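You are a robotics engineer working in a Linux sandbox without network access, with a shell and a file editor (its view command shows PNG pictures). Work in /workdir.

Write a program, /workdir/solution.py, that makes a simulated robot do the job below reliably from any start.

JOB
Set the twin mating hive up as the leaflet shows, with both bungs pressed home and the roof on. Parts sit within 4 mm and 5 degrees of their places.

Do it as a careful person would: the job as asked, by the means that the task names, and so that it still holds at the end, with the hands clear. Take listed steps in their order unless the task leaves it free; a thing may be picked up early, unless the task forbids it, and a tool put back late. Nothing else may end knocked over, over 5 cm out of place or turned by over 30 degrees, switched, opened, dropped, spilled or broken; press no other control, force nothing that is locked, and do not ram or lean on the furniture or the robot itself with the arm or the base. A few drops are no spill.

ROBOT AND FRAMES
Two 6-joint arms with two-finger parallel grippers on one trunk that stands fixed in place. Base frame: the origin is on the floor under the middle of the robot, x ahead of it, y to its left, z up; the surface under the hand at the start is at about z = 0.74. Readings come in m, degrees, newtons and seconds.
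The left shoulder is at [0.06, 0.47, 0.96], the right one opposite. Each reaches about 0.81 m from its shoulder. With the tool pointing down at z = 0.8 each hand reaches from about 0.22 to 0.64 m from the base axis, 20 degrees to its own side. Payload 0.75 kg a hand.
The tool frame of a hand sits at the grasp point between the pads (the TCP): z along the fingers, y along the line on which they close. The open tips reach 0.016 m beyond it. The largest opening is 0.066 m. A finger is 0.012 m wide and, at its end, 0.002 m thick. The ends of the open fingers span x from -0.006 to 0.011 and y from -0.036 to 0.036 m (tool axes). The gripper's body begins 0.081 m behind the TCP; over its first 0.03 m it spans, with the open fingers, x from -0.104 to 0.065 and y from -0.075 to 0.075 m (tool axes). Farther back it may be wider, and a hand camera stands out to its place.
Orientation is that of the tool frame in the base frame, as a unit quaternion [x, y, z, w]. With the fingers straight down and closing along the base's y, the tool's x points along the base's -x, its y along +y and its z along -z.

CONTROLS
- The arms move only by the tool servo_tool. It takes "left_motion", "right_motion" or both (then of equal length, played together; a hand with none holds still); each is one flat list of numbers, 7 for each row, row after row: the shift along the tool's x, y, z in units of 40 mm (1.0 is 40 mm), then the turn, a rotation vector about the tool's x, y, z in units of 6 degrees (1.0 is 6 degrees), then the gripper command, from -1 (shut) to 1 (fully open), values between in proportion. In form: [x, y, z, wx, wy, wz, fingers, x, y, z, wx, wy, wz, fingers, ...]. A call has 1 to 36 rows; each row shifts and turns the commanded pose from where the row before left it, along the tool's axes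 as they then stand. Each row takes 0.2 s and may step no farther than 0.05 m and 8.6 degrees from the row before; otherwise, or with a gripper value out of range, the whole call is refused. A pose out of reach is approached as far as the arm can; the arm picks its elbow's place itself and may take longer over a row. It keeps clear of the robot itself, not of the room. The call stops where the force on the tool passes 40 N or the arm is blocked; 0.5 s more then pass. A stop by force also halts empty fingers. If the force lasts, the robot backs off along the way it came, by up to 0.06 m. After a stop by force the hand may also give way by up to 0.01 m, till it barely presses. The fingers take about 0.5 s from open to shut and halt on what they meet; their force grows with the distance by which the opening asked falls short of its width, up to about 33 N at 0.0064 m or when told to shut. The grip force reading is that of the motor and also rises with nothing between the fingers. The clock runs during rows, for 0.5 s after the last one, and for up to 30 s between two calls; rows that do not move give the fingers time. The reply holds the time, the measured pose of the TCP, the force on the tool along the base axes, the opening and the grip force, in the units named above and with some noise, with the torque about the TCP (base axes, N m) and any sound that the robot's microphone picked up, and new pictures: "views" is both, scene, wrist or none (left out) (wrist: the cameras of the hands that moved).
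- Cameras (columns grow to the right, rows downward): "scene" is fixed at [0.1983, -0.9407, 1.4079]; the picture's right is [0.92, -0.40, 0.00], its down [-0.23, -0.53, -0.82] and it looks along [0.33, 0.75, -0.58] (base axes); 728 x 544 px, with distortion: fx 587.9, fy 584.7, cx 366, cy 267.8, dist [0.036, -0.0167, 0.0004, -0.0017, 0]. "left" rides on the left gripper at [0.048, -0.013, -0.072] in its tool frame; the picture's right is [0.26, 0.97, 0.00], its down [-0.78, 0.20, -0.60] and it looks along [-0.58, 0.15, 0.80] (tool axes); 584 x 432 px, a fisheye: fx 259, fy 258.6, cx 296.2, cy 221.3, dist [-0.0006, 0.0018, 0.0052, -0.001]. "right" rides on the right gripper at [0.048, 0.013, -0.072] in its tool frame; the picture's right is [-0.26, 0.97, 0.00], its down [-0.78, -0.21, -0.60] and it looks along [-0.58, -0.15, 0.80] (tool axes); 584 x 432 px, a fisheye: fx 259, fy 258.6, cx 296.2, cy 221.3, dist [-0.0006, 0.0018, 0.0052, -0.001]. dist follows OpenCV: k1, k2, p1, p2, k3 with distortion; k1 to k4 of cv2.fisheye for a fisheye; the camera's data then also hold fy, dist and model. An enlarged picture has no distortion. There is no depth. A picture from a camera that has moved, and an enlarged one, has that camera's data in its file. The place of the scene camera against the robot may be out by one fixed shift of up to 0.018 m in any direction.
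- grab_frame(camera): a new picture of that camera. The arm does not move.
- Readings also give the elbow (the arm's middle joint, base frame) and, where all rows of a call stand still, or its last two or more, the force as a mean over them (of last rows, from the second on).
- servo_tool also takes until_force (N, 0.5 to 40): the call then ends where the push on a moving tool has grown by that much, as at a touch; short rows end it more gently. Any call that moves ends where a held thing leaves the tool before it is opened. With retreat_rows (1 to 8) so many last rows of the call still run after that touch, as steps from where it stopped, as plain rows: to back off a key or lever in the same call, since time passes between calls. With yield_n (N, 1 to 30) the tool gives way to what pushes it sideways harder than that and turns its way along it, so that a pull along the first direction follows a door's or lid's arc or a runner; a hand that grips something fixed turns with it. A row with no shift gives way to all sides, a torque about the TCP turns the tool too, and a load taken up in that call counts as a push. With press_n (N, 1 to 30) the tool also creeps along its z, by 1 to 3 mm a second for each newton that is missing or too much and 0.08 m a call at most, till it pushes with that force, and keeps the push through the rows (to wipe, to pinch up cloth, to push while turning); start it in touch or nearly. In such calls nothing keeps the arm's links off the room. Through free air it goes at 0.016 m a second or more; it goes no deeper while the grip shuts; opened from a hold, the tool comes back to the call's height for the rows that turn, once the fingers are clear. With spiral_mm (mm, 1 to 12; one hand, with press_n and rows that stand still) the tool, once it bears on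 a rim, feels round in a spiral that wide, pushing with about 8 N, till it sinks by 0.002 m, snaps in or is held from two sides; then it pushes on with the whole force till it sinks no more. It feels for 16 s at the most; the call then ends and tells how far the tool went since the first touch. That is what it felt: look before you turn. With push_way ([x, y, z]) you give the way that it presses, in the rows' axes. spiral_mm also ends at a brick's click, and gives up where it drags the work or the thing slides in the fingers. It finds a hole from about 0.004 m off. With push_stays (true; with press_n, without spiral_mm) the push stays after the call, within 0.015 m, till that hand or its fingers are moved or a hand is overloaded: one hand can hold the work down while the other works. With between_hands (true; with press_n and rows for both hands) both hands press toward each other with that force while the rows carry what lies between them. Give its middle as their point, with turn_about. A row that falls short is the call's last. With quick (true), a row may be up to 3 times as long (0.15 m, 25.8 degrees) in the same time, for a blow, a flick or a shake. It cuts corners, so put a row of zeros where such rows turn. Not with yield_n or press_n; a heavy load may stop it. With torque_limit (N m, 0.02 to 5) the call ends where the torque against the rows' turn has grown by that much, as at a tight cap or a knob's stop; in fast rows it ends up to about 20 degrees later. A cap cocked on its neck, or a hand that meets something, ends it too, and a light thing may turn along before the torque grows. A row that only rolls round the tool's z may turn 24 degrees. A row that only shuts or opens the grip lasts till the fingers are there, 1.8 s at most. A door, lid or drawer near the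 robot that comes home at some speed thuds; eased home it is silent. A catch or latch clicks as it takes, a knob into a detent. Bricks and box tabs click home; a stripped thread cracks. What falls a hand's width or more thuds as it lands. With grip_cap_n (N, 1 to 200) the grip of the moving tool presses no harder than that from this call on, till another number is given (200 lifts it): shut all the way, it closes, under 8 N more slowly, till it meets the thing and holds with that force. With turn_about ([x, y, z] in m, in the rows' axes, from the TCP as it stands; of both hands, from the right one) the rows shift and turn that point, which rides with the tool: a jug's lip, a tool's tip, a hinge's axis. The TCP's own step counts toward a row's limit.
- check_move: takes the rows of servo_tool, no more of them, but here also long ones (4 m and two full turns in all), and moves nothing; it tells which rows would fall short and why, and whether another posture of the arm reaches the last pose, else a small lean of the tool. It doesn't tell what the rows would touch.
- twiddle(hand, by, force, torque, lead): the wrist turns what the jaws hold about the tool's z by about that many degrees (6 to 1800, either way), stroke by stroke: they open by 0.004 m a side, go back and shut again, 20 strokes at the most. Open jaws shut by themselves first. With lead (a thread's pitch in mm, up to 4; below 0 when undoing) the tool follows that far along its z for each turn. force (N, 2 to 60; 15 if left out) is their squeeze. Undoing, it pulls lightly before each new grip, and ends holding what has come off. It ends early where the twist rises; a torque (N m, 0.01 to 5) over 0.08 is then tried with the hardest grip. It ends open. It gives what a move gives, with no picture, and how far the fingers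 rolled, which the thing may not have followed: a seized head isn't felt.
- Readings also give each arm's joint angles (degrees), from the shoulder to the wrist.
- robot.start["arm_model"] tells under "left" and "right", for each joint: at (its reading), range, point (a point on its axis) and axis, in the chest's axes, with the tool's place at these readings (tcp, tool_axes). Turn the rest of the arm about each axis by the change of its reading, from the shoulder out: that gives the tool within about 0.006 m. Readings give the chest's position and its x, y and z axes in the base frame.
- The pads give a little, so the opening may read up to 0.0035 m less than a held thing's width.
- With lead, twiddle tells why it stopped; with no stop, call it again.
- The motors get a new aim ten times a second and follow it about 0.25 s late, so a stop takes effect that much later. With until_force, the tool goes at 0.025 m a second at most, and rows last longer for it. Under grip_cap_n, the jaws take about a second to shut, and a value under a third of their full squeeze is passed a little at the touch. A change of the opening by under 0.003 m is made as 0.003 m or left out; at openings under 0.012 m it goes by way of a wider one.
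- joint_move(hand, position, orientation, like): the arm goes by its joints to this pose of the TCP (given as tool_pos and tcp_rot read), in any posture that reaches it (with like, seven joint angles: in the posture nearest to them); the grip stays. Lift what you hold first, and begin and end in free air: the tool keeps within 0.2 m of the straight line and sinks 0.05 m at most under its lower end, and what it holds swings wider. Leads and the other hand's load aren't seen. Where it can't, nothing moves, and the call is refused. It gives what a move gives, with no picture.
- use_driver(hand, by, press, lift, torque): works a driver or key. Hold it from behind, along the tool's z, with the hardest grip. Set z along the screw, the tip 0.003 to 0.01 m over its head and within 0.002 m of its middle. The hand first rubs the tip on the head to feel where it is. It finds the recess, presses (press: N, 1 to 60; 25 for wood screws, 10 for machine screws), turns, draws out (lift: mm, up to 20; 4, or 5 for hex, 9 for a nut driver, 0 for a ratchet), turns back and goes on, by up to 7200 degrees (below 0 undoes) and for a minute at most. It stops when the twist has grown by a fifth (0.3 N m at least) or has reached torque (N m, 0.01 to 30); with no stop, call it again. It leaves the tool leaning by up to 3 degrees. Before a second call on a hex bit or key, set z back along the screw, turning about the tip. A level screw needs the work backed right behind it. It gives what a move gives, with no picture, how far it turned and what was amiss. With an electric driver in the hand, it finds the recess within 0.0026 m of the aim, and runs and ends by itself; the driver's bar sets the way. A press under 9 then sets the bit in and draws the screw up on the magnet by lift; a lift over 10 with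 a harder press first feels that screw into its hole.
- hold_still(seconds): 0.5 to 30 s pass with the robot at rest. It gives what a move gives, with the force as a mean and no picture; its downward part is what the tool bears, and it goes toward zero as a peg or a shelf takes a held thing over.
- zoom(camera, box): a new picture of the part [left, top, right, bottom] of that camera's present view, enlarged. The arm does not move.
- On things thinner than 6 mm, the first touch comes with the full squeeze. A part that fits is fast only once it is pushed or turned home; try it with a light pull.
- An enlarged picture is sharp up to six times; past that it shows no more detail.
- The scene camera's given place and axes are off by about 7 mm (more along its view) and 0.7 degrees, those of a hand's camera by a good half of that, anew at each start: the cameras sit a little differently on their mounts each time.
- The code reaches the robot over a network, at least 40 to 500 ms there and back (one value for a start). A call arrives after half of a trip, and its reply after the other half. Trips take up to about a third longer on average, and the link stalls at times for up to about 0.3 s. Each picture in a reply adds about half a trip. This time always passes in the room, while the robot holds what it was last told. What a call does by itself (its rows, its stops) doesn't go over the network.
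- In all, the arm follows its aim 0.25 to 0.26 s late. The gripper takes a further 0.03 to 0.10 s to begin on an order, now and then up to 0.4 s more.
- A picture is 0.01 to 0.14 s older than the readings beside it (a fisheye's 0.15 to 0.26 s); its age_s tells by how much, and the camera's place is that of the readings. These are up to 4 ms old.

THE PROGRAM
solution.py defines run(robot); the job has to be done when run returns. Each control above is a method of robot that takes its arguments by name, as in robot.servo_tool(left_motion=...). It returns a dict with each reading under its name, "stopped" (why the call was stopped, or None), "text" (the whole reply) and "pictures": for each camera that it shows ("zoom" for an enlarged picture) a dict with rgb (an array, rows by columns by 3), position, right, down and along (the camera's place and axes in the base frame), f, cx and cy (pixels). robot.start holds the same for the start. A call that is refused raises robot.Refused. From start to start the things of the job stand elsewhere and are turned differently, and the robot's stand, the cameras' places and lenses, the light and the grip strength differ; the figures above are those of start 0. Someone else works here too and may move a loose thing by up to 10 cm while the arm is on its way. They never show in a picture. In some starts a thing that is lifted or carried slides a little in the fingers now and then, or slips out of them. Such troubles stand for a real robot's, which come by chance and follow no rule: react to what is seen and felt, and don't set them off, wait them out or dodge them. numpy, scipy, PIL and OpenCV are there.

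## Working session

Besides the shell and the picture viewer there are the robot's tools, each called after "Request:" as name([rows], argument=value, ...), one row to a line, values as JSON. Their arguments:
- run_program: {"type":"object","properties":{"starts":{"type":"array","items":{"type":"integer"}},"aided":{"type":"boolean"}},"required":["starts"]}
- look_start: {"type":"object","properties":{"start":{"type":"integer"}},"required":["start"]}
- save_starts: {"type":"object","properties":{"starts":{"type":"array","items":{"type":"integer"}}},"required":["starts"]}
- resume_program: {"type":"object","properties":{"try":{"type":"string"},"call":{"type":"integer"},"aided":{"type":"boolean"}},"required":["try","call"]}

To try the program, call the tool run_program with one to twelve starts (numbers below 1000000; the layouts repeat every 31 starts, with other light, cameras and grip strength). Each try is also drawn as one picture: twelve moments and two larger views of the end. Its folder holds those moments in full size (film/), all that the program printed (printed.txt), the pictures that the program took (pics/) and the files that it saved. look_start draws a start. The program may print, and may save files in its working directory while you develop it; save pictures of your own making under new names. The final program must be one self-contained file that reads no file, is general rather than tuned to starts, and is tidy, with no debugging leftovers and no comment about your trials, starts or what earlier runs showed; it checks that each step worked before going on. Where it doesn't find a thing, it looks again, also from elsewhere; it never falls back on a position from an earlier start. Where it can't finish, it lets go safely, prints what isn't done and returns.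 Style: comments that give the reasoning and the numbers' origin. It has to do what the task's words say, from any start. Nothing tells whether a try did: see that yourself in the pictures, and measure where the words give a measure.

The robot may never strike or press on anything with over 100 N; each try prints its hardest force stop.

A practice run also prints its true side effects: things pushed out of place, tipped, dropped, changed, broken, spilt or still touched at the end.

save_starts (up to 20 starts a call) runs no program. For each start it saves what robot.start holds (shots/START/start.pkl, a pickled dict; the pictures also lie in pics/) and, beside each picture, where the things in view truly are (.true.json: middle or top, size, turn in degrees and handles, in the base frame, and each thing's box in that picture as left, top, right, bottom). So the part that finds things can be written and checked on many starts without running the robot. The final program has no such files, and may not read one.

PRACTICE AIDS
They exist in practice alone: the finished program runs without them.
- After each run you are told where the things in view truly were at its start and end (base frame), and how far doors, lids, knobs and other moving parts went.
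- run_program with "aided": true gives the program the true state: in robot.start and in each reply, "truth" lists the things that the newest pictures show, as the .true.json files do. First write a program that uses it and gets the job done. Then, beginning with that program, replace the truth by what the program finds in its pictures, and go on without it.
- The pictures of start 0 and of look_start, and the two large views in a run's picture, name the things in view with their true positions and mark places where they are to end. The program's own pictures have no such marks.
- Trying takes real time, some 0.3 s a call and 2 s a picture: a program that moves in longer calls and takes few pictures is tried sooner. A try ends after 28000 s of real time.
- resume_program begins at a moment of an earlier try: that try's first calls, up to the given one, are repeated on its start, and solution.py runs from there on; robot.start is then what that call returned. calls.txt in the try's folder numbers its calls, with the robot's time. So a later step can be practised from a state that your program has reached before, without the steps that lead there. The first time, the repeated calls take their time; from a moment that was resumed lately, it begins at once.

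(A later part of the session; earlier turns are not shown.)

```bash
cd /workdir; cat src/50_vision.py src/62_search.py
```

```text
# ---------------------------------------------------------------------------------------------
# Seeing.  A thing's edges are drawn into the picture where they are expected; along a line across
# each of them the program looks for the change of colour that the shapes predict there.
# ---------------------------------------------------------------------------------------------

# Each paint's mean brightness, red against green and yellow against blue, all as logarithms and
# relative to the bench: a camera's colour cast drops out of such differences.
TINTS = np.array([
    (0.00, 0.00, 0.00), (0.08, -0.37, -0.15), (0.38, -0.17, 0.05), (-0.20, -0.11, 0.02), (0.06, -0.085, 0.09),
    (-0.15, -0.14, 0.22), (0.30, -0.28, -0.19), (0.30, -0.13, 0.55), (0.25, -0.32, -0.26), (-0.05, -0.32, -0.15),
    (-0.40, -0.29, -0.23), (0.10, -0.29, -0.20), (-0.15, -0.60, -0.80)], np.float32)
TINT_AXES = np.array([(1 / 3, 1 / 3, 1 / 3), (1, -1, 0), (0.5, 0.5, -1)], np.float32)
NO_EDGE = np.log(0.1)       # one edge point in ten fails to show even where the pose is right


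class Picture:
    """An enlarged picture, which is a pinhole view with its camera's own axes."""

    def __init__(self, data, camera):
        self.camera, self.f = camera, data["f"]
        self.middle = np.array([data["cx"], data["cy"]]) - 0.5
        self.rgb = cv2.GaussianBlur(data["rgb"].astype(np.float32), (0, 0), 0.7)
        self.size = np.array(self.rgb.shape[1::-1])

    def project(self, points):
        return self.middle + self.f * points[..., :2] / np.maximum(points[..., 2:], 1e-3)

    def rays(self, pixels):
        return np.concatenate([(pixels - self.middle) / self.f, np.ones_like(pixels[..., :1])], -1)

    def inside(self, pixels, margin=3):
        return ((pixels > margin) & (pixels < self.size - 1 - margin)).all(-1)

    def colours(self, pixels):
        return cv2.remap(self.rgb, pixels.astype(np.float32), None, cv2.INTER_LINEAR, borderMode=cv2.BORDER_REPLICATE)


def tint(rgb):
    return np.log(rgb + 1) @ TINT_AXES.T


def bench_tint(picture, before):
    """The bench is the one big red surface: a mean shift from its last known tint finds it again."""
    tints = tint(picture.rgb[::6, ::6]).reshape(-1, 3)
    for window in (0.09, 0.06, 0.05):
        near = np.linalg.norm(tints[:, 1:] - before[1:], axis=1) < window
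        if near.mean() > 0.04:
            before = np.median(tints[near], axis=0)
    return before


def paint_labels(rgb, bench):
    """Each pixel's likeliest paint.  Every paint is tried at several brightnesses, for a bright one clips."""
    paints = np.repeat([BENCH, GREEN, WOOD, BROWN, CORK, WAX, WHITE, YELLOW, SLATE, DARK, BLUE], 5)
    lights = np.tile([-0.5, -0.25, 0, 0.25, 0.5], len(paints) // 5)
    logs = np.linalg.solve(TINT_AXES, (bench + TINTS[paints] + np.outer(lights, [1, 0, 0])).T).T
    means = tint(np.minimum(np.exp(logs), 254)) - bench
    # The stronger a hue, the more it varies.
    weights = (np.array([0.13, 0.025, 0.02]) + abs(TINTS[paints] - TINTS[OTHER]) * [0, 0.06, 0.12]) ** -2
    terms = np.c_[weights, -2 * weights * means, (weights * means ** 2).sum(1) + (lights / 0.25) ** 2].astype(np.float32)
    labels = np.zeros(rgb.shape[:2], np.uint8)
    for row, tints in enumerate(tint(rgb) - bench.astype(np.float32)):
        misfit = np.c_[tints ** 2, tints, np.ones(len(tints), np.float32)] @ terms.T
        labels[row] = np.where(misfit.min(1) < 25, paints[misfit.argmin(1)], OTHER)
    return labels


def trace(bodies, view, rays):
    """Depth, body (-1 for the bench), paint and normal where rays from a camera first hit."""
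    near = np.maximum(rays @ view[2, :3] / (TABLE_Z - view[2, 3]), 1e-3)
    body, normal = np.full(len(rays), -1), np.tile(UP, (len(rays), 1))
    spots = view[:2, 3] + rays @ view[:2, :3].T / near[:, None]
    paint = np.where(((spots > SURE_BENCH[0]) & (spots < SURE_BENCH[1])).all(1), BENCH, OTHER)
    directions = unit(rays)
    for index, (shape, M) in enumerate(bodies):
        back = inverse(M) @ view
        centre = (shape.centre - back[:3, 3]) @ back[:3, :3]
        beyond = centre @ centre - shape.radius ** 2
        close = np.flatnonzero(directions @ centre > (np.sqrt(beyond) if beyond > 0 else -np.inf))
        if len(close):
            hit, face = shape.cast(back[:3, 3], rays[close] @ back[:3, :3].T)
            first = hit > near[close]
            close, face = close[first], face[first]
            near[close], body[close], paint[close] = hit[first], index, shape.paints[face]
            normal[close] = shape.normals[face] @ M[:3, :3].T
    return 1 / near, body, paint, normal


def density(x, sigma):
    return np.exp(-0.5 * ((x / sigma) ** 2).sum(-1)) / np.prod(np.sqrt(2 * np.pi) * sigma, axis=-1)


class Outline:
    """The visible edge points of a shape that lies at `seen` in the camera's frame."""

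    def __init__(self, picture, shape, seen, view, others, most=450):
        self.picture, self.seen = picture, seen
        points, tangents = apply(seen, shape.points), shape.tangents @ seen[:3, :3].T
        pixels = picture.project(points)
        along = picture.project(points + tangents * MM) - pixels
        # A point every three pixels is enough, and fewer where the thing fills the picture.
        rank = shape.ranks * 3 / np.clip(np.linalg.norm(along, axis=1), 1e-6, 3)
        keep = np.flatnonzero(picture.inside(pixels, 5) & (points[:, 2] > 0.015) & (rank < 1))
        keep = keep[np.argsort(rank[keep])[:5 * most]]
        bodies = [(shape, view @ seen)] + others
        across = unit(along[:, ::-1] * [-1, 1])
        depth = np.maximum(*(trace(bodies, view, picture.rays(pixels[keep] + side * 0.02 * across[keep]))[0]
                             for side in (-1, 1)))
        keep = keep[depth > points[keep, 2] - 0.4 * MM][:2 * most]
        (depth_a, body_a, paint_a, normal_a), (depth_b, body_b, paint_b, normal_b) = (
            trace(bodies, view, picture.rays(pixels[keep] + side * 1.5 * across[keep])) for side in (-1, 1))
        own_depth, slack = points[keep, 2], 2 * MM + 8 * points[keep, 2] / picture.f
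        shows = (paint_a != paint_b) | ((normal_a * normal_b).sum(1) < 0.8) | (abs(depth_a - depth_b) > slack)
        covered = ((body_a != 0) & (depth_a < own_depth - slack)) | ((body_b != 0) & (depth_b < own_depth - slack))
        good = np.flatnonzero(shows & ~covered)[:most]
        keep = keep[good]
        self.paints = np.stack([paint_a[good], paint_b[good]], 1)
        self.pixels, self.across, self.count = pixels[keep], across[keep], len(keep)
        self.pixel_size = points[keep, 2] / picture.f
        # How far each point moves across its edge for a small motion of the thing.
        pull = np.c_[self.across, -(self.across * picture.rays(self.pixels)[:, :2]).sum(1)] / self.pixel_size[:, None]
        pull = pull @ seen[:3, :3]
        self.points = shape.points[keep]
        self.slopes = np.c_[pull, np.cross(self.points, pull)]

    def search(self, reach, kept=6):
        """Finds the likeliest edges on each line: their offsets, and the log odds that they are the thing's."""
        steps = np.arange(-reach - 3, reach + 4.0)
        line = self.pixels[:, None] + self.across[:, None] * steps[:, None]
        beside = 1.5 * self.across[:, None, ::-1] * [-1, 1]
        rgb = sum(self.picture.colours(line + side * beside) for side in (-1, 0, 1)) / 3
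        strength = np.linalg.norm(rgb[:, 3:-1] - rgb[:, 1:-3], axis=2)
        before, at, after = strength[:, :-2], strength[:, 1:-1], strength[:, 2:]
        rows, columns = np.nonzero((at > before) & (at >= after) & (at > 2) & self.picture.inside(line[:, 3:-3]))
        before, at, after = before[rows, columns], at[rows, columns], after[rows, columns]
        change = tint(rgb[rows, columns + 5]) - tint(rgb[rows, columns + 1])
        expected = (TINTS[self.paints[:, 1]] - TINTS[self.paints[:, 0]])[rows]
        # Shading changes brightness much and hue little; so near an edge, blur leaves about 0.7 of a contrast.
        sigma = np.array([0.35, 0.018, 0.025]) + abs(expected) * [0, 0.25, 0.25] + abs(change[:, :1]) * [0.2, 0.04, 0.07]
        sigma[np.maximum(rgb[rows, columns + 5], rgb[rows, columns + 1]).max(1) > 240] += 0, 0.05, 0.07     # clipped
        sigma[(self.paints == OTHER).any(1)[rows]] = 0.4, 0.2, 0.2
        clutter = 0.6 * density(change, np.array([0.04, 0.012, 0.016])) + 0.4 * density(change, np.array([0.35, 0.12, 0.12]))
        odds, offsets = np.full((2, self.count, 2 * reach + 1), NO_EDGE)
        odds[rows, columns] = np.minimum(np.log(0.1 + density(change - 0.7 * expected, sigma) / (clutter + 0.05)), 3)
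        offsets[rows, columns] = columns - reach + 0.5 * (before - after) / (before - 2 * at + after)
        best = np.argsort(-odds, axis=1)[:, :kept]
        self.offsets, self.odds = np.take_along_axis(offsets, best, 1), np.take_along_axis(odds, best, 1)

    def nearest(self, moves, blur):
        """For points moved across their edges (lines by cases): each one's score and edge."""
        scores = self.odds[:, None] - 0.5 * ((self.offsets[:, None] - moves[..., None]) / blur) ** 2
        return np.maximum(scores.max(2), NO_EDGE), np.take_along_axis(self.offsets, scores.argmax(2), 1)

    def share(self):
        """The weight of one point: neighbours on an edge err together, so they count as fewer."""
        return min(0.25, 40 / self.count)

    def climb(self, root, start, tries, rng):
        """The best pose within a prior, from many first guesses at once.

        Poses are in the prior's own units: root turns them into motions.  The outline was drawn at
        start.  Edges attract from far at first and from ever nearer later.
        """
        slopes = self.slopes @ root
        width = np.sqrt((slopes ** 2).sum(1).mean() + ((slopes @ start) ** 2).mean())
        reach = int(np.clip(3 * width + 2, 4, 130))
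        self.search(reach, 4 + reach // 10)
        guesses = np.vstack([start, rng.normal(size=(tries, 6)) * 1.2])
        products = (slopes[:, :, None] * slopes[:, None]).reshape(-1, 36)
        lines, grid = np.arange(self.count)[:, None], np.arange(-reach, reach + 1.0)
        for blur in np.geomspace(max(width / 5, 1), max(width / 25, 0.6), 4):
            table, targets = self.nearest(np.tile(grid, (self.count, 1)), blur)
            for _ in range(3):
                cells = np.clip(np.rint(slopes @ (guesses - start).T).astype(int) + reach, 0, 2 * reach)
                scores = table[lines, cells]
                weights = (1 - np.exp(NO_EDGE - scores)).T * self.share() / blur ** 2
                total = self.share() * scores.sum(0) - 0.5 * (guesses ** 2).sum(1)
                pulls = (weights * (targets[lines, cells].T + slopes @ start)) @ slopes
                guesses = np.linalg.solve((weights @ products).reshape(-1, 6, 6) + np.eye(6), pulls[..., None])[..., 0]
            guesses = guesses[np.argsort(-total)[:max(len(guesses) // 2, 1)]]
        return guesses[0], np.sqrt(((slopes @ (guesses[0] - start)) ** 2).mean())


class Match:
    """Where a thing is in a picture, given where it was expected (a pose and its covariance)."""

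    def __init__(self, picture, shape, seen, cov, view, others, rng, rounds=4, tries=120):
        values, vectors = np.linalg.eigh(cov)
        root = vectors * np.sqrt(np.maximum(values, 1e-14))
        self.seen, self.count, self.support, self.score = seen, 0, 0.0, -np.inf
        self.picture, self.shape, self.view, self.others = picture, shape, view, others
        guess = np.zeros(6)
        for _ in range(rounds):
            outline = Outline(picture, shape, seen @ motion(root @ guess), view, others, 300)
            if outline.count < 12:
                return
            guess, moved = outline.climb(root, guess, tries, rng)
            if moved < 2:
                break
        outline = Outline(picture, shape, seen @ motion(root @ guess), view, others)
        if outline.count < 12:
            return
        outline.search(5, 3)
        slopes, start = outline.slopes @ root, guess
        for blur in (1.0, 0.7, 0.5, 0.5, 0.4, 0.4):
            # The shapes are true to about 0.15 mm, which shows in the closest pictures.
            noise = np.hypot(blur, 0.15 * MM / outline.pixel_size)
            scores, targets = (a[:, 0] for a in outline.nearest((slopes @ (guess - start))[:, None], noise[:, None, None]))
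            weights = (1 - np.exp(NO_EDGE - scores)) * outline.share() / noise ** 2
            guess = np.linalg.solve(slopes.T * weights @ slopes + np.eye(6), (weights * (targets + slopes @ start)) @ slopes)
        # A point supports the pose if its edge lies within what the picture and the shapes can tell.
        leeway = np.hypot(0.5, 0.4 * MM / outline.pixel_size)[:, None, None]
        scores = outline.nearest((slopes @ (guess - start))[:, None], leeway)[0][:, 0]
        self.outline, self.scores = outline, scores
        self.seen, self.count, self.support = outline.seen @ motion(root @ (guess - start)), outline.count, np.mean(scores > -0.5)
        self.score, self.surprise = scores.mean(), np.linalg.norm(guess)
        # What the edges alone say, without the expectation.
        information = outline.slopes.T * weights @ outline.slopes + np.linalg.inv(spread(200, 200))
        self.noise = np.linalg.inv(information)
        self.measured = outline.seen, self.noise @ ((weights * targets) @ outline.slopes)

    def fill(self, colours, bench):
        """The share of the thing's visible face that shows one of its colours."""
        pixels = self.picture.project(apply(self.seen, self.shape.corners))
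        low, high = np.clip([pixels.min(0), pixels.max(0)], 0, self.picture.size - 1)
        grid = np.stack(np.meshgrid(*np.linspace(low, high, 24).T), -1).reshape(-1, 2)
        bodies = [(self.shape, self.view @ self.seen)] + self.others
        grid = grid[trace(bodies, self.view, self.picture.rays(grid))[1] == 0]
        return np.isin(paint_labels(self.picture.colours(grid[None]), bench), colours).mean() if len(grid) else 0.0


# ---------------------------------------------------------------------------------------------
# Finding a thing whose place is unknown: poses are proposed where its colours show and no known
# thing explains them, and the best few are put to the test of the edges.
# ---------------------------------------------------------------------------------------------

# The labels that a kind's pixels mostly get, and those that they may get, lit or in shade.
MAIN_COLOURS = {"hive": (GREEN,), "roof": (SLATE,), "leaflet": (WHITE,), "flask": (BLUE,), "cover": (WOOD,),
                "feeder": (WHITE,), "slide": (YELLOW,), "bung": (CORK,), "frame": (WOOD, WAX), "full rack": (WOOD, WAX),
                **dict.fromkeys(("divider", "standing divider", "rack", "divider stand", "slide stand"), (BROWN, CORK))}
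COLOURS = {kind: main + {"hive": (WOOD, BROWN), "roof": (GREEN, WOOD, BROWN, CORK, WHITE), "flask": (DARK,),
                         "leaflet": (SLATE, GREEN, WOOD, DARK), "feeder": (SLATE, DARK), "slide": (WAX,), "bung": (BROWN,),
                         "cover": (BROWN, CORK)}.get(kind, (WOOD, BROWN, CORK) + (YELLOW,) * (WAX in main))
           for kind, main in MAIN_COLOURS.items()}
EXPLAINED = BLUE + 1


def level_spread(M, along_mm, up_mm, tip_deg, yaw_deg):
    """A covariance in a thing's own axes from spreads along and across the bench."""
    R = np.kron(np.eye(2), M[:3, :3])
    return R.T @ spread([along_mm, along_mm, up_mm], [tip_deg, tip_deg, yaw_deg]) @ R


class Search:
    """Looks through one picture for things that the world does not hold yet."""

    def __init__(self, world, picture):
        self.world, self.picture = world, picture
        self.labels = paint_labels(cv2.GaussianBlur(picture.rgb, (0, 0), 0.8), world.bench[picture.camera])

    def map_bench(self):
        """Notes where on the bench's plane its colour shows."""
        view = self.world.pose(f"{self.picture.camera} camera")
        seen = apply(inverse(view), BENCH_GRID.reshape(-1, 3))
        pixels = self.picture.project(seen)
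        shown = np.flatnonzero(self.picture.inside(pixels) & (seen[:, 2] > 0.05))
        bare = cv2.medianBlur((self.labels == BENCH).astype(np.uint8), 5)[tuple(np.rint(pixels[shown]).astype(int).T[::-1])]
        found = np.zeros(BENCH_GRID.shape[:2], np.uint8)
        found.flat[shown] = bare
        self.world.bench_seen |= cv2.morphologyEx(found, cv2.MORPH_OPEN, np.ones((3, 3), np.uint8)) > 0

    def unexplained(self, view):
        labels = self.labels.copy()
        for name in self.world.things:
            seen = inverse(view) @ self.world.pose(name)
            mask = np.zeros(labels.shape, np.uint8)
            for corners, _ in self.world.nodes[name].shape.pieces:
                points = apply(seen, corners * MM)
                if points[:, 2].min() > 0.02:
                    cv2.fillConvexPoly(mask, cv2.convexHull(np.rint(self.picture.project(points)).astype(np.int32)), 1)
            mask = cv2.dilate(mask, np.ones((5, 5), np.uint8))
            labels[(mask > 0) & np.isin(labels, COLOURS[kind_of(name)])] = EXPLAINED
        return np.pad(labels, 1, constant_values=EXPLAINED)

    def propose(self, kind, tumbled, count):
        """Poses at which the thing's silhouette is filled with its colours and ringed by others."""
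        picture, rng, shape = self.picture, self.world.rng, self.world.shapes[kind]
        view = self.world.pose(f"{picture.camera} camera")
        labels = self.unexplained(view)
        low, high = self.world.bench_span(SURE_BENCH) + (shape.high - shape.low).min() / 3 * np.array([[1], [-1]])
        inner_score, outer_score = np.full(EXPLAINED + 1, -1.0), np.full(EXPLAINED + 1, 0.3)
        inner_score[[DARK, EXPLAINED]], outer_score[[BENCH, DARK, EXPLAINED]] = -0.1, (0.6, 0.1, 0.2)
        main, inner = list(MAIN_COLOURS[kind]), shape.samples
        inner_score[list(COLOURS[kind])], outer_score[main] = 0.6, -0.6
        inner_score[main] = 1
        angles = np.arange(12) * np.pi / 6
        ways = np.stack([np.cos(angles), np.sin(angles)], 1)

        def label_at(pixels):
            x, y = np.clip(np.rint(pixels).astype(int) + 1, 0, picture.size + 1).T
            return labels[y, x].T

        def rate(poses):
            seen = inverse(view) @ poses
            hull = picture.project(apply(seen, shape.hull))
            rim = np.take_along_axis(hull, (hull @ ways.T).argmax(1)[..., None], 1)
            step = (2 + 0.004 * picture.f / np.maximum(seen[:, 2, 3], 0.03))[:, None, None]
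            ring = np.concatenate([rim + step * ways, (rim + np.roll(rim, 1, 1) + step * (ways + np.roll(ways, 1, 0))) / 2], 1)
            spots = apply(poses, shape.centre[None])[:, 0, :2]
            off_bench = np.maximum(np.maximum(low - spots, spots - high), 0).sum(1)
            return (inner_score[label_at(picture.project(apply(seen, inner)))].mean(1) + outer_score[label_at(ring)].mean(1)
                    - 20 * off_bench)

        def rested(R, lift):
            return TABLE_Z + lift - (R[:, 2] @ shape.hull.T).min(1)

        patches = cv2.erode(np.isin(labels, main).astype(np.uint8), np.ones((2, 2), np.uint8))
        rows, columns = np.nonzero(patches)
        if not len(rows):
            return []
        # Small patches get more than their share of seeds, so that a big one cannot crowd them out.
        crowd = cv2.blur(patches.astype(np.float32), (41, 41))[rows, columns] ** -0.7
        tries = 12000
        seeds = rng.choice(len(rows), tries, p=crowd / crowd.sum())
        rays = picture.rays(np.stack([columns[seeds], rows[seeds]], 1) - 1.0) @ view[:3, :3].T
        yaws = rng.uniform(-np.pi, np.pi, tries) / (8 if kind == "leaflet" else 1)      # the leaflet faces its reader
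        R, lift = turn(2, yaws), np.zeros(tries)
        if tumbled:
            # Half of the seeds lie flat on the bench; the others lean or lie on something.
            R, half = R @ shape.rests[rng.choice(len(shape.rests), tries, p=shape.rest_odds)], tries // 2
            R[:half] = Rotation.from_rotvec(rng.normal(size=(half, 3)) * 0.3).as_matrix() @ R[:half]
            lift[:half] = tumbled * rng.uniform(0, 1, half) ** 2
        spot = (R @ inner[rng.choice(len(inner), tries), :, None])[..., 0]
        place = view[:3, 3] + rays * ((rested(R, lift) + spot[:, 2] - view[2, 3]) / rays[:, 2])[:, None] - spot
        good = (rays[:, 2] < 0) & ((place[:, :2] > low - shape.radius) & (place[:, :2] < high + shape.radius)).all(1)
        poses, lift = pose(R, place)[good], lift[good]
        if not len(poses):
            return []
        rating = rate(poses)
        # The best seeds go on, but only so many from one place.
        best, taken = [], collections.Counter()
        for i in np.argsort(-rating)[:3000]:
            cell = tuple(poses[i, :2, 3] // shape.radius)
            taken[cell] += 1
            if taken[cell] <= (60 if tumbled else 12) and len(best) < 200:
                best.append(i)
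        poses, lift, rating = poses[best], lift[best], rating[best]
        for scale in np.geomspace(1, 0.15, 40):
            turns = rng.normal(size=(len(poses), 3)) * scale * [0.3 * bool(tumbled), 0.3 * bool(tumbled), 0.3 - shape.radius * 0.8]
            R = Rotation.from_rotvec(turns).as_matrix() @ poses[:, :3, :3]
            place = apply(poses, shape.centre) - R @ shape.centre + rng.normal(size=(len(poses), 3)) * scale * shape.radius / 7
            place[:, 2] = rested(R, lift)
            trial = rate(pose(R, place))
            poses[trial > rating], rating = pose(R, place)[trial > rating], np.maximum(trial, rating)
        chosen = []
        for i in np.argsort(-rating):
            if rating[i] > max(0.3, rating.max() - 0.45) and len(chosen) < count and all(
                    not self.alike(kind, poses[i], other) for other in chosen):
                chosen.append(poses[i])
        return chosen

    def alike(self, kind, A, B):
        centre = self.world.shapes[kind].centre
        if np.linalg.norm(apply(A, centre) - apply(B, centre)) > 0.008 + self.world.shapes[kind].radius / 10:
            return False
        if kind in ("bung", "flask"):
            return A[:3, 2] @ B[:3, 2] > 0.95
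        angle = gap(A, B)[1] if kind in ("hive", "slide", "leaflet") else min(gap(A, B)[1], gap(A @ HALF_TURN, B)[1])
        return angle < 18 * DEG

    def find(self, kind, tumbled=0.0, hints=()):
        """The best matches, best first.  tumbled: it may lie any way up, and up to so high over the bench."""
        world, camera = self.world, f"{self.picture.camera} camera"
        guesses = [*hints, *self.propose(kind, tumbled, 16 if tumbled else 8)]
        if kind == "hive":
            guesses += [M @ HALF_TURN for M in guesses[:2]]
        view, others, matches = world.pose(camera), world.bodies(), []
        for M in guesses:
            # Along the bench the guess itself is the doubt; in height and tilt the camera's is, too.
            H = adjoint(inverse(M)) @ world.slope(camera)
            reach = 3 + 35 * world.shapes[kind].radius
            cov = level_spread(M, reach, *((3 + tumbled / MM / 2, 12, 12) if tumbled else (0.2, 0.1, 7)))
            upright = level_spread(M, 0, 1 / MM, 1 / DEG, 0)
            match = Match(self.picture, world.shapes[kind], inverse(view) @ M, cov + upright @ H @ world.cov @ H.T @ upright,
                          view, others, world.rng, tries=40)
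            twins = [name for name in world.things if kind_of(name) == kind and np.linalg.norm(
                world.middle(name) - apply(view @ match.seen, match.shape.centre)) < 0.012]
            if match.count >= 20 and not twins:
                match.found, match.filled = view @ match.seen, match.fill(COLOURS[kind], world.bench[self.picture.camera])
                match.merit = match.score - 3 / np.sqrt(match.count) + 2 * (match.filled - 1)
                matches.append(match)
        return sorted(matches, key=lambda match: -match.merit)
```

```bash
cd /workdir; cat dev/hooks.py dev/run_full.py dev/ed.py dev/ps.py; cat dev/hl; ls runs | tail -20; git -C /workdir log --oneline 2>/dev/null | head
```

```text
"""dev: recording robot and replay"""
import pickle,time,numpy as np,cv2,os
class Recorder:
    def __init__(s,robot):
        s._r=robot;s.Refused=robot.Refused;s.start=robot.start;s.n=0;s.f=open('calls.pkl','wb');s.last=robot.start;s.truth=robot.start.get('truth')
        s._dump(('start',{},robot.start))
    def _dump(s,rec):
        m,k,r=rec;r=dict(r)
        if r.get('pictures'):r['pictures']={c:{**p,'rgb':cv2.imencode('.png',p['rgb'],[cv2.IMWRITE_PNG_COMPRESSION,1])[1]} for c,p in r['pictures'].items()}
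        pickle.dump((m,k,r),s.f);s.f.flush()
    def __getattr__(s,m):
        def call(**k):
            r=getattr(s._r,m)(**k);s.n+=1;s._dump((m,k,r));s.last=r
            for key in r:
                if not(key in('stopped','text','t','truth','pictures') or key.startswith(('left','right','chest')) or 'times;' in key) or 'out of reach' in key:log(f'  NOTE #{s.n} {key}: {r[key]}')
            if r.get('stopped'):log(f'  STOP #{s.n}',r['stopped'])
            if r.get('truth'):s.truth=r['truth']
            return r
        return call
def records(run):
    f=open(f'/workdir/runs/{run}/calls.pkl','rb');out=[]
    while True:
        try:out.append(pickle.load(f))
        except (EOFError,pickle.UnpicklingError):return out
def decode(r):
    r=dict(r)
    if r.get('pictures'):r['pictures']={c:{**p,'rgb':cv2.imdecode(p['rgb'],1)} for c,p in r['pictures'].items()}
    return r
class End(BaseException):pass
class Replay:
    class Refused(Exception):pass
    def __init__(s,run,stop=None):
        s.recs=records(run);s.start=s.last=decode(s.recs[0][2]);s.n=0;s.stop=stop;s.truth=s.start.get('truth')
    def __getattr__(s,m):
        def call(**k):
            if s.n+1>=len(s.recs) or s.n==s.stop:raise End('end')
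            name,kk,r=s.recs[s.n+1]
            if name!=m or kk.get('camera')!=k.get('camera'):raise End(f'diverged at {s.n+1}: {name} vs {m}')
            s.n+=1;s.last=decode(r)
            if r.get('truth'):s.truth=r['truth']
            return s.last
        return call

# ---- logging
import sol
LOG=[None];T0=time.time()
def log(*a):
    if LOG[0] is None:LOG[0]=open('log.txt','w')
    print(*a,file=LOG[0],flush=True)
def f1(v,n=1):return '('+' '.join(f'%.{n}f'%x for x in np.ravel(v))+')'
def show(M):
    r=sol.Rotation.from_matrix(M[:3,:3]).as_euler('ZYX',degrees=True);return f1(M[:3,3]*1000)+f1(r)
def wrap_method(cls,name,after):
    f=getattr(cls,name)
    def g(self,*a,**k):
        r=f(self,*a,**k);after(self,r,*a,**k);return r
    setattr(cls,name,g)
def truth_error(w,name):
    """believed minus true centre (mm) and yaw"""
    NM={'hive':'twin mating hive','divider':'divider','frame':'mini frame','feeder':'mini feeder','cover':'inner cover','roof':'mating hive roof','slide':'queen guard slide','bung':'cork bung'}
    k=sol.kind_of(name);T=[t for t in getattr(w.robot,'truth',None) or [] if t['name']==NM.get(k)]
    if not T:return ''
    M=w.pose(name);c=sol.apply(M,w.shapes[k].centre);t=min(T,key=lambda t:np.linalg.norm(c-t['centre']))
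    y=np.degrees(sol.yaw_of(M))-t['yaw'];y=(y+180)%360-180 if k in('hive','slide') else (y+90)%180-90
    return 'err'+f1((c-t['centre'])*1000,0)+('' if k=='bung' else ' yaw%.0f'%y)+' tilt%.0f/%d'%(np.degrees(np.arccos(min(1,M[2,2]))),t['tilt'])
def install():
    def found(s,r,kind,*a,**k):log(f'   find #{s.world.robot.n} {s.picture.camera} f{s.picture.f:.0f} {kind}:',*['[s%.2f f%.2f m%.2f n%d %s]'%(m.support,m.filled,m.merit,m.count,f1(m.found[:2,3]*1000,0)) for m in r[:3]])
    wrap_method(sol.Search,'find',found)
    def entered(s,r,name,*a):log(f' enter {name}',show(s.pose(name)),truth_error(s,name))
    wrap_method(sol.Looker,'enter',entered)
    def matched(s,r,pic,name,extra=0):s.__dict__.setdefault('_m',[]).append(r);s._m=s._m[-3:]
    wrap_method(sol.World,'match',matched)
    f=sol.Looker.track
    def track(s,pic,name):
        s._m=[];cam=pic.camera+' camera';A=s.relative(name,cam)[0];r=f(s,pic,name)
        if s._m[0].count>=25:
            d=sol.difference(A,s.relative(name,cam)[0])
            log(f'   track #{s.robot.n} {pic.camera} {name} {r}',*['s%.2f/%.2f n%d'%(m.support,m.score,m.count) for m in s._m],'d',f1(d[:3]*1000),f1(np.degrees(d[3:])))
        return r
    sol.Looker.track=track

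# ---- step logging and checkpoints
def trace_call(cls,name,before=None,after=None):
    f=getattr(cls,name)
    def g(s,*a,**k):
        if before:log(before(s,*a,**k))
        r=f(s,*a,**k)
        if after:log(after(s,r,*a,**k))
        return r
    setattr(cls,name,g)
def seat_off(w,name):
    k=sol.kind_of(name)
    if k not in sol.SEATS or 'hive' not in w.things or name not in w.things:return ''
    seats=[sol.Seat('hive',S@L) for S in sol.SEATS[k] for L in sol.likenesses(k)[:2]] if k!='bung' else [sol.Seat(n,sol.shift(z=.004)) for n in w.seated if 'cover' in n]
    if not seats:return ''
    o,b=min(((w.off_seat(name,S),S.base) for S in seats),key=lambda o:np.linalg.norm(o[0][0][:2])+.05*np.linalg.norm(o[0][1]))
    sd=np.sqrt(np.diag(w.doubt(name,b)))
    return 'off'+f1(o[0]*1000)+f1(np.degrees(o[1]))+' sd'+f1(sd[:3]*1000)+f1(np.degrees(sd[3:]))
def checkpoint(w,tag):
    r=w.robot;w.robot=None;keep={k:w.__dict__.pop(k) for k in('shapes','robot_shapes','grips','_m','_pic') if k in w.__dict__}
    sh={n:x.shape for n,x in w.nodes.items()};ids={id(v):('s',k) for k,v in keep['shapes'].items()}|{id(v):('r',k) for k,v in keep['robot_shapes'].items()}
    for x in w.nodes.values():x.shape=ids.get(id(x.shape))
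    os.makedirs('cp',exist_ok=True);pickle.dump(w,open(f'cp/{r.n+r.base}.pkl','wb'))
    for n,x in w.nodes.items():x.shape=sh[n]
    w.robot=r;w.__dict__.update(keep);log(f'CHECKPOINT {r.n+r.base} {tag}')
def restore(path,robot):
    w=pickle.load(open(path,'rb'));w.robot=robot;w.shapes=sol.make_shapes();w.robot_shapes=sol.make_robot_shapes()
    w.grips={k:sol.Grips(k,w.shapes[k],w.robot_shapes) for k in sol.PINCHES}
    for x in w.nodes.values():
        if x.shape:x.shape=(w.shapes if x.shape[0]=='s' else w.robot_shapes)[x.shape[1]]
    return w
Recorder.base=0;Replay.base=0
def install2():
    M=sol.Mover;H=sol.Handler;F=sol.Fitter
    def tl(s,h):
        a=s.arms[h];return 'q'+f1(np.degrees(a.angles),0)+' F'+f1(a.force,0)+' w%.1f'%(a.opening*1000)
    def ms(s,h,tool,point=sol.PINCH):
        o,a=s.miss(h,tool,point);return 'miss'+f1(o*1000)+' %.1f'%np.degrees(a)
    trace_call(M,'travel',after=lambda s,r,h,tool,*a,**k:f'  travel #{s.robot.n} {h} '+ms(s,h,tool)+' '+tl(s,h))
    trace_call(M,'glide',after=lambda s,r,h,tool,pace=0,point=sol.PINCH,*a,**k:f'    glide #{s.robot.n} '+ms(s,h,tool,point)+' F'+f1(s.arms[h].force,0))
    trace_call(H,'reach_for',before=lambda s,h,n,g,wd:f'REACH #{s.robot.n} {h} {n} pinch'+f1(sol.apply(g,sol.PINCH)*1000,0)+' w%.0f'%(wd*1000)+' tilt%.0f'%np.degrees(np.arccos(-(s.pose(n)@g)[2,2]))+' '+truth_error(s,n))
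    trace_call(H,'grip',after=lambda s,r,h,n,g:f' GRIP #{s.robot.n} {n} '+tl(s,h))
    trace_call(H,'let_go',before=lambda s,h,*a,**k:f' LETGO #{s.robot.n} '+tl(s,h))
    trace_call(F,'watch',after=lambda s,r,h,n,*a,**k:f'  watch #{s.robot.n} {n} '+seat_off(s,n))
    trace_call(M,'press',before=lambda s,h,*a,**k:s.__dict__.__setitem__('_p',s.pose(h)) or f'    press{a} sway{"sway" in k}',after=lambda s,r,h,*a,**k:f'      #{s.robot.n} moved'+f1((s.pose(h)-s._p)[:3,3]*1000)+' F'+f1(s.arms[h].force,0)+(' '+seat_off(s,s.arms[h].load)[:40] if s.arms[h].load else ''))
    trace_call(F,'check_seat',after=lambda s,r,n,*a:f' CHECK #{s.robot.n} {n} {r} '+seat_off(s,n))
    trace_call(F,'check_seat',before=lambda s,n,*a:f'  (before check '+seat_off(s,n)[:40])
    trace_call(F,'set_in',before=lambda s,h,n,seat:f'SET {h} {n} '+f1(seat.local[:3,3]*1000,0)+' t=%.0f'%s.robot.last.get('t',0))
    trace_call(H,'put_down',before=lambda s,h,*a:f'PUTDOWN {h} {s.arms[h].load}')
    trace_call(H,'draw_out',before=lambda s,n:f'DRAWOUT {n}')
    trace_call(H,'touch_down',before=lambda s,h,n,t,f:f' TOUCH {h} {n} tilt%.0f'%np.degrees(np.arccos(-(s.pose(n)@t)[2,2]))+f1(sol.apply(t,sol.FINGERTIP)*1000))
    trace_call(sol.Looker,'lose',before=lambda s,n:f' LOSE #{s.robot.n} {n} '+truth_error(s,n))
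    trace_call(sol.Seeker,'seek',before=lambda s,w,*a:f'SEEK {w}')
    trace_call(sol.Siter,'plan_site',after=lambda s,r:f'SITE {len(r[0])} from '+show(r[0][0])+' to '+show(r[0][-1])+f' {r[1]}')
    trace_call(sol.Siter,'haul',before=lambda s,h,p:f'HAUL {h} {len(p)}',after=lambda s,r,h,p:' hauled '+show(s.pose('hive'))+truth_error(s,'hive'))
    trace_call(sol.Builder,'refit',after=lambda s,r,h:f' REFIT {r}')
    trace_call(H,'put_down_blind',before=lambda s,h:f'BLIND {h}')
    f=sol.Builder.step
    def step(s):
        checkpoint(s,'step  real %.0f cpu %.0f'%(time.time()-T0,time.process_time()))
        try:return f(s)
        except (sol.Trouble,s.robot.Refused) as e:log(f'TROUBLE #{s.robot.n} {e}');raise
        except Exception:
            import traceback;log('CRASH',traceback.format_exc());raise
    sol.Builder.step=step
    trace_call(H,'pass_on',before=lambda s,h,*a:f'PASS from {h}')
    trace_call(sol.Looker,'weigh_front',after=lambda s,r,p:f'   front {s.front_odds:.0f} '+truth_error(s,'hive'))
VIEWF=[None]
def install3():
    def dump(s,pic):
        if VIEWF[0] is None:VIEWF[0]=open('views.pkl','wb')
        pickle.dump(dict(n=s.robot.n,cam=pic.camera,V=s.pose(pic.camera+' camera'),things={n:s.pose(n) for n in s.things},hands={h:(s.pose(h),a.opening) for h,a in s.arms.items()}),VIEWF[0]);VIEWF[0].flush()
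    def shot(s,r,*a,**k):s._pic=r
    wrap_method(sol.World,'shoot',shot)
    wrap_method(sol.Looker,'look',lambda s,r,*a,**k:dump(s,s.__dict__.pop('_pic')))
    wrap_method(sol.Fitter,'check_seat',lambda s,r,*a,**k:dump(s,s.__dict__.pop('_pic')))
    wrap_method(sol.Looker,'discover',lambda s,r,*a,**k:s.__dict__.pop('_pic',None))
def views(run):
    f=open(f'/workdir/runs/{run}/views.pkl','rb');R=records(run);out={}
    while True:
        try:v=pickle.load(f)
        except (EOFError,pickle.UnpicklingError):return out
        v['rec']=R[v['n']][2];out[v['n']]=v
import os;os.environ['OMP_NUM_THREADS']='1'
import sys;sys.path.insert(0,'/workdir/dev')
from sol import *
from hooks import *
import sol,resource
def run(robot):
    install();install2();install3();sol.run(Recorder(robot));log('END real %.0f cpu %.0f MEM'%(time.time()-T0,time.process_time()),resource.getrusage(0).ru_maxrss/1e3)
def sub(f,a,b):
    f='/workdir/src/'+f if '/' not in f else f
    s=open(f).read();assert s.count(a)==1,(f,s.count(a),a);open(f,'w').write(s.replace(a,b))
def between(f,a,b,new):
    f='/workdir/src/'+f if '/' not in f else f
    s=open(f).read();i=s.index(a);j=s.index(b,i+1) if b else len(s);open(f,'w').write(s[:i]+new+s[j:])
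"""planning simulator: ideal execution on a fake world.  ps.py starts... (env J=jitter seed)"""
from fw import *
from ov import sheet
class Ideal(Builder):
    def say(s,*a):s.story.append(' '.join(map(str,a)))
    def seek(s,*a):raise Trouble('seek')
    def review(s,*a):pass
    def look(s,cam,names,*a):return dict.fromkeys(names,True)
    def recover(s):s.say('!!');s.bad+=1
    def set_opening(s,h,o):s.arms[h].opening=o
    def jump(s,h,tool):
        a=s.arms[h];a.read=a.command=tool;a.angles=solve(tool,h);s.nodes[h].local=tool
        assert (a.angles>LOWEST-8*DEG).all() and (a.angles<HIGHEST+8*DEG).all(),('range',np.degrees(a.angles))
    def play(s,h,path,*a,**k):s.jump(h,forward(path[-1],h))
    def press(s,*a,**k):pass
    def grip(s,h,name,g):
        G=s.grips[kind_of(name)];s.nodes[name].parent=h;s.nodes[name].local=inverse(G.tools[g]);s.arms[h].load=name;s.arms[h].width=s.arms[h].opening=G.widths[g]
    def take(s,p):s.say(f'{p.hand[0].upper()}:{p.name.replace(" ","")}[{p.cost:.0f}{"s" if not np.allclose(p.tool,s.grips[kind_of(p.name)].tools[p.grip]) else ""}]');super().take(p)
    def pass_on(s,*a):s.say('pass');super().pass_on(*a)
    def put_down(s,h,*a):
        n=s.arms[h].load;super().put_down(h,*a);s.nodes[n].local=lying(s.nodes[n].shape,s.pose(n)[:3,:3],*s.pose(n)[:2,3]);s.say('down'+f1(s.pose(n)[:2,3],2))
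    def touch_down(s,h,n,t,f):super().touch_down(h,n,t,f);s._t=n
    def press(s,h,f,rows=0,sway=None):
        if sway is not None:s.nodes[s._t].local=pose(p=sway[-1])@s.nodes[s._t].local;s.say('DRAW',s._t,f1(sway[-1],2))
    def lose(s,n):pass
    def discover(s,c):pass
    def haul(s,h,path):
        super().haul(h,path);s.say(f'DRAG{h[0]}{len(path)}'+f1(s.pose('hive')[:2,3],2)+'%.0f'%np.degrees(yaw_of(s.pose('hive'))))
    def set_in(s,h,n,seat):
        s.rest(OTHER_HAND[h]);s.travel(h,s.aim(n,seat,HOVER[kind_of(n)]+.005));s.glide(h,s.aim(n,seat,0));s.say('set%.0f'%np.degrees(s.arms[h].angles[2]));s.let_go(h,seat.base);s.seated[n]=seat
        if kind_of(n)=='bung':s.press_home(h,n)
    def step(s):
        try:
            was=s.sited;r=super().step()
            if s.sited and not was:s.pic=top(s,k=350)
            return r
        except Trouble as e:
            s.say('TROUBLE',e)
            if s.bad>2:raise StopIteration
            raise
def make(s):
    w=fake_world(s,Ideal);w.story=[];w.bad=0;w.missing={};w.robot.Refused=Trouble;w.pic=None
    for h in HANDS:w.jump(h,forward(w.arms[h].resting,h))
    return w
if __name__=='__main__':
    ims=[]
    for s in map(int,sys.argv[1:]):
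        t=time.time();w=make(s);a=top(w,k=350,title=str(s))
        try:r=w.work()
        except StopIteration:r='FAILED'
        print(s,r,'%.0fs'%(time.time()-t),' '.join(w.story),flush=True)
        ims+=[a]+([w.pic] if w.pic is not None else [])
    sheet(ims,os.environ.get('O','/workdir/v/a.png'),1000)
#!/usr/bin/env python
"""hl RUN [from-call]: one-line story"""
import sys,re
out=[];n0=int(sys.argv[2]) if len(sys.argv)>2 else 0;n=0
for l in open(f'/workdir/runs/{sys.argv[1]}/log.txt'):
    w=l.split();m=re.search(r'#(\d+)',l)
    if m:n=int(m[1])
    if not w or n<n0:continue
    sh=lambda s:s.replace('right','R').replace('left','L').replace('the ','')
    if w[0]=='REACH':out.append(f"{w[1]}{w[2][0].upper()}:{''.join(w[3:[i for i,x in enumerate(w) if x.startswith('pinch')][0]])}")
    elif w[0]=='SET':out.append('set')
    elif w[0]=='CHECK':out.append('OK.')
    elif w[0] in('PASS','PUTDOWN','DRAWOUT','SEEK','BLIND','HAUL','TOUCH'):out.append(w[0].lower())
    elif w[0]=='REFIT':out.append('refit'+w[1][0])
    elif w[0]=='press(2,)' and 'swayTrue' in l:out.append('~')
    elif w[0]=='TROUBLE':out.append('['+sh(' '.join(w[1:]))[:75].replace('stopped: stopped in row','row').replace(' hand)',')')+']')
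    elif w[0]=='NOTE' and 'heard' in l:out.append('<'+' '.join(w[3:])+'>')
    elif w[0] in('CRASH','END'):out.append(l.strip())
print(sys.argv[1],' '.join(out))
016_start8
017_start13
017_start8
018_start12
018_start13
019_start13
020_start13
021_start0
021_start1
021_start7
021_start8
022_start11
022_start12
022_start13
022_start16
022_start2
022_start8
023_start0
024_start13
024_start2
```

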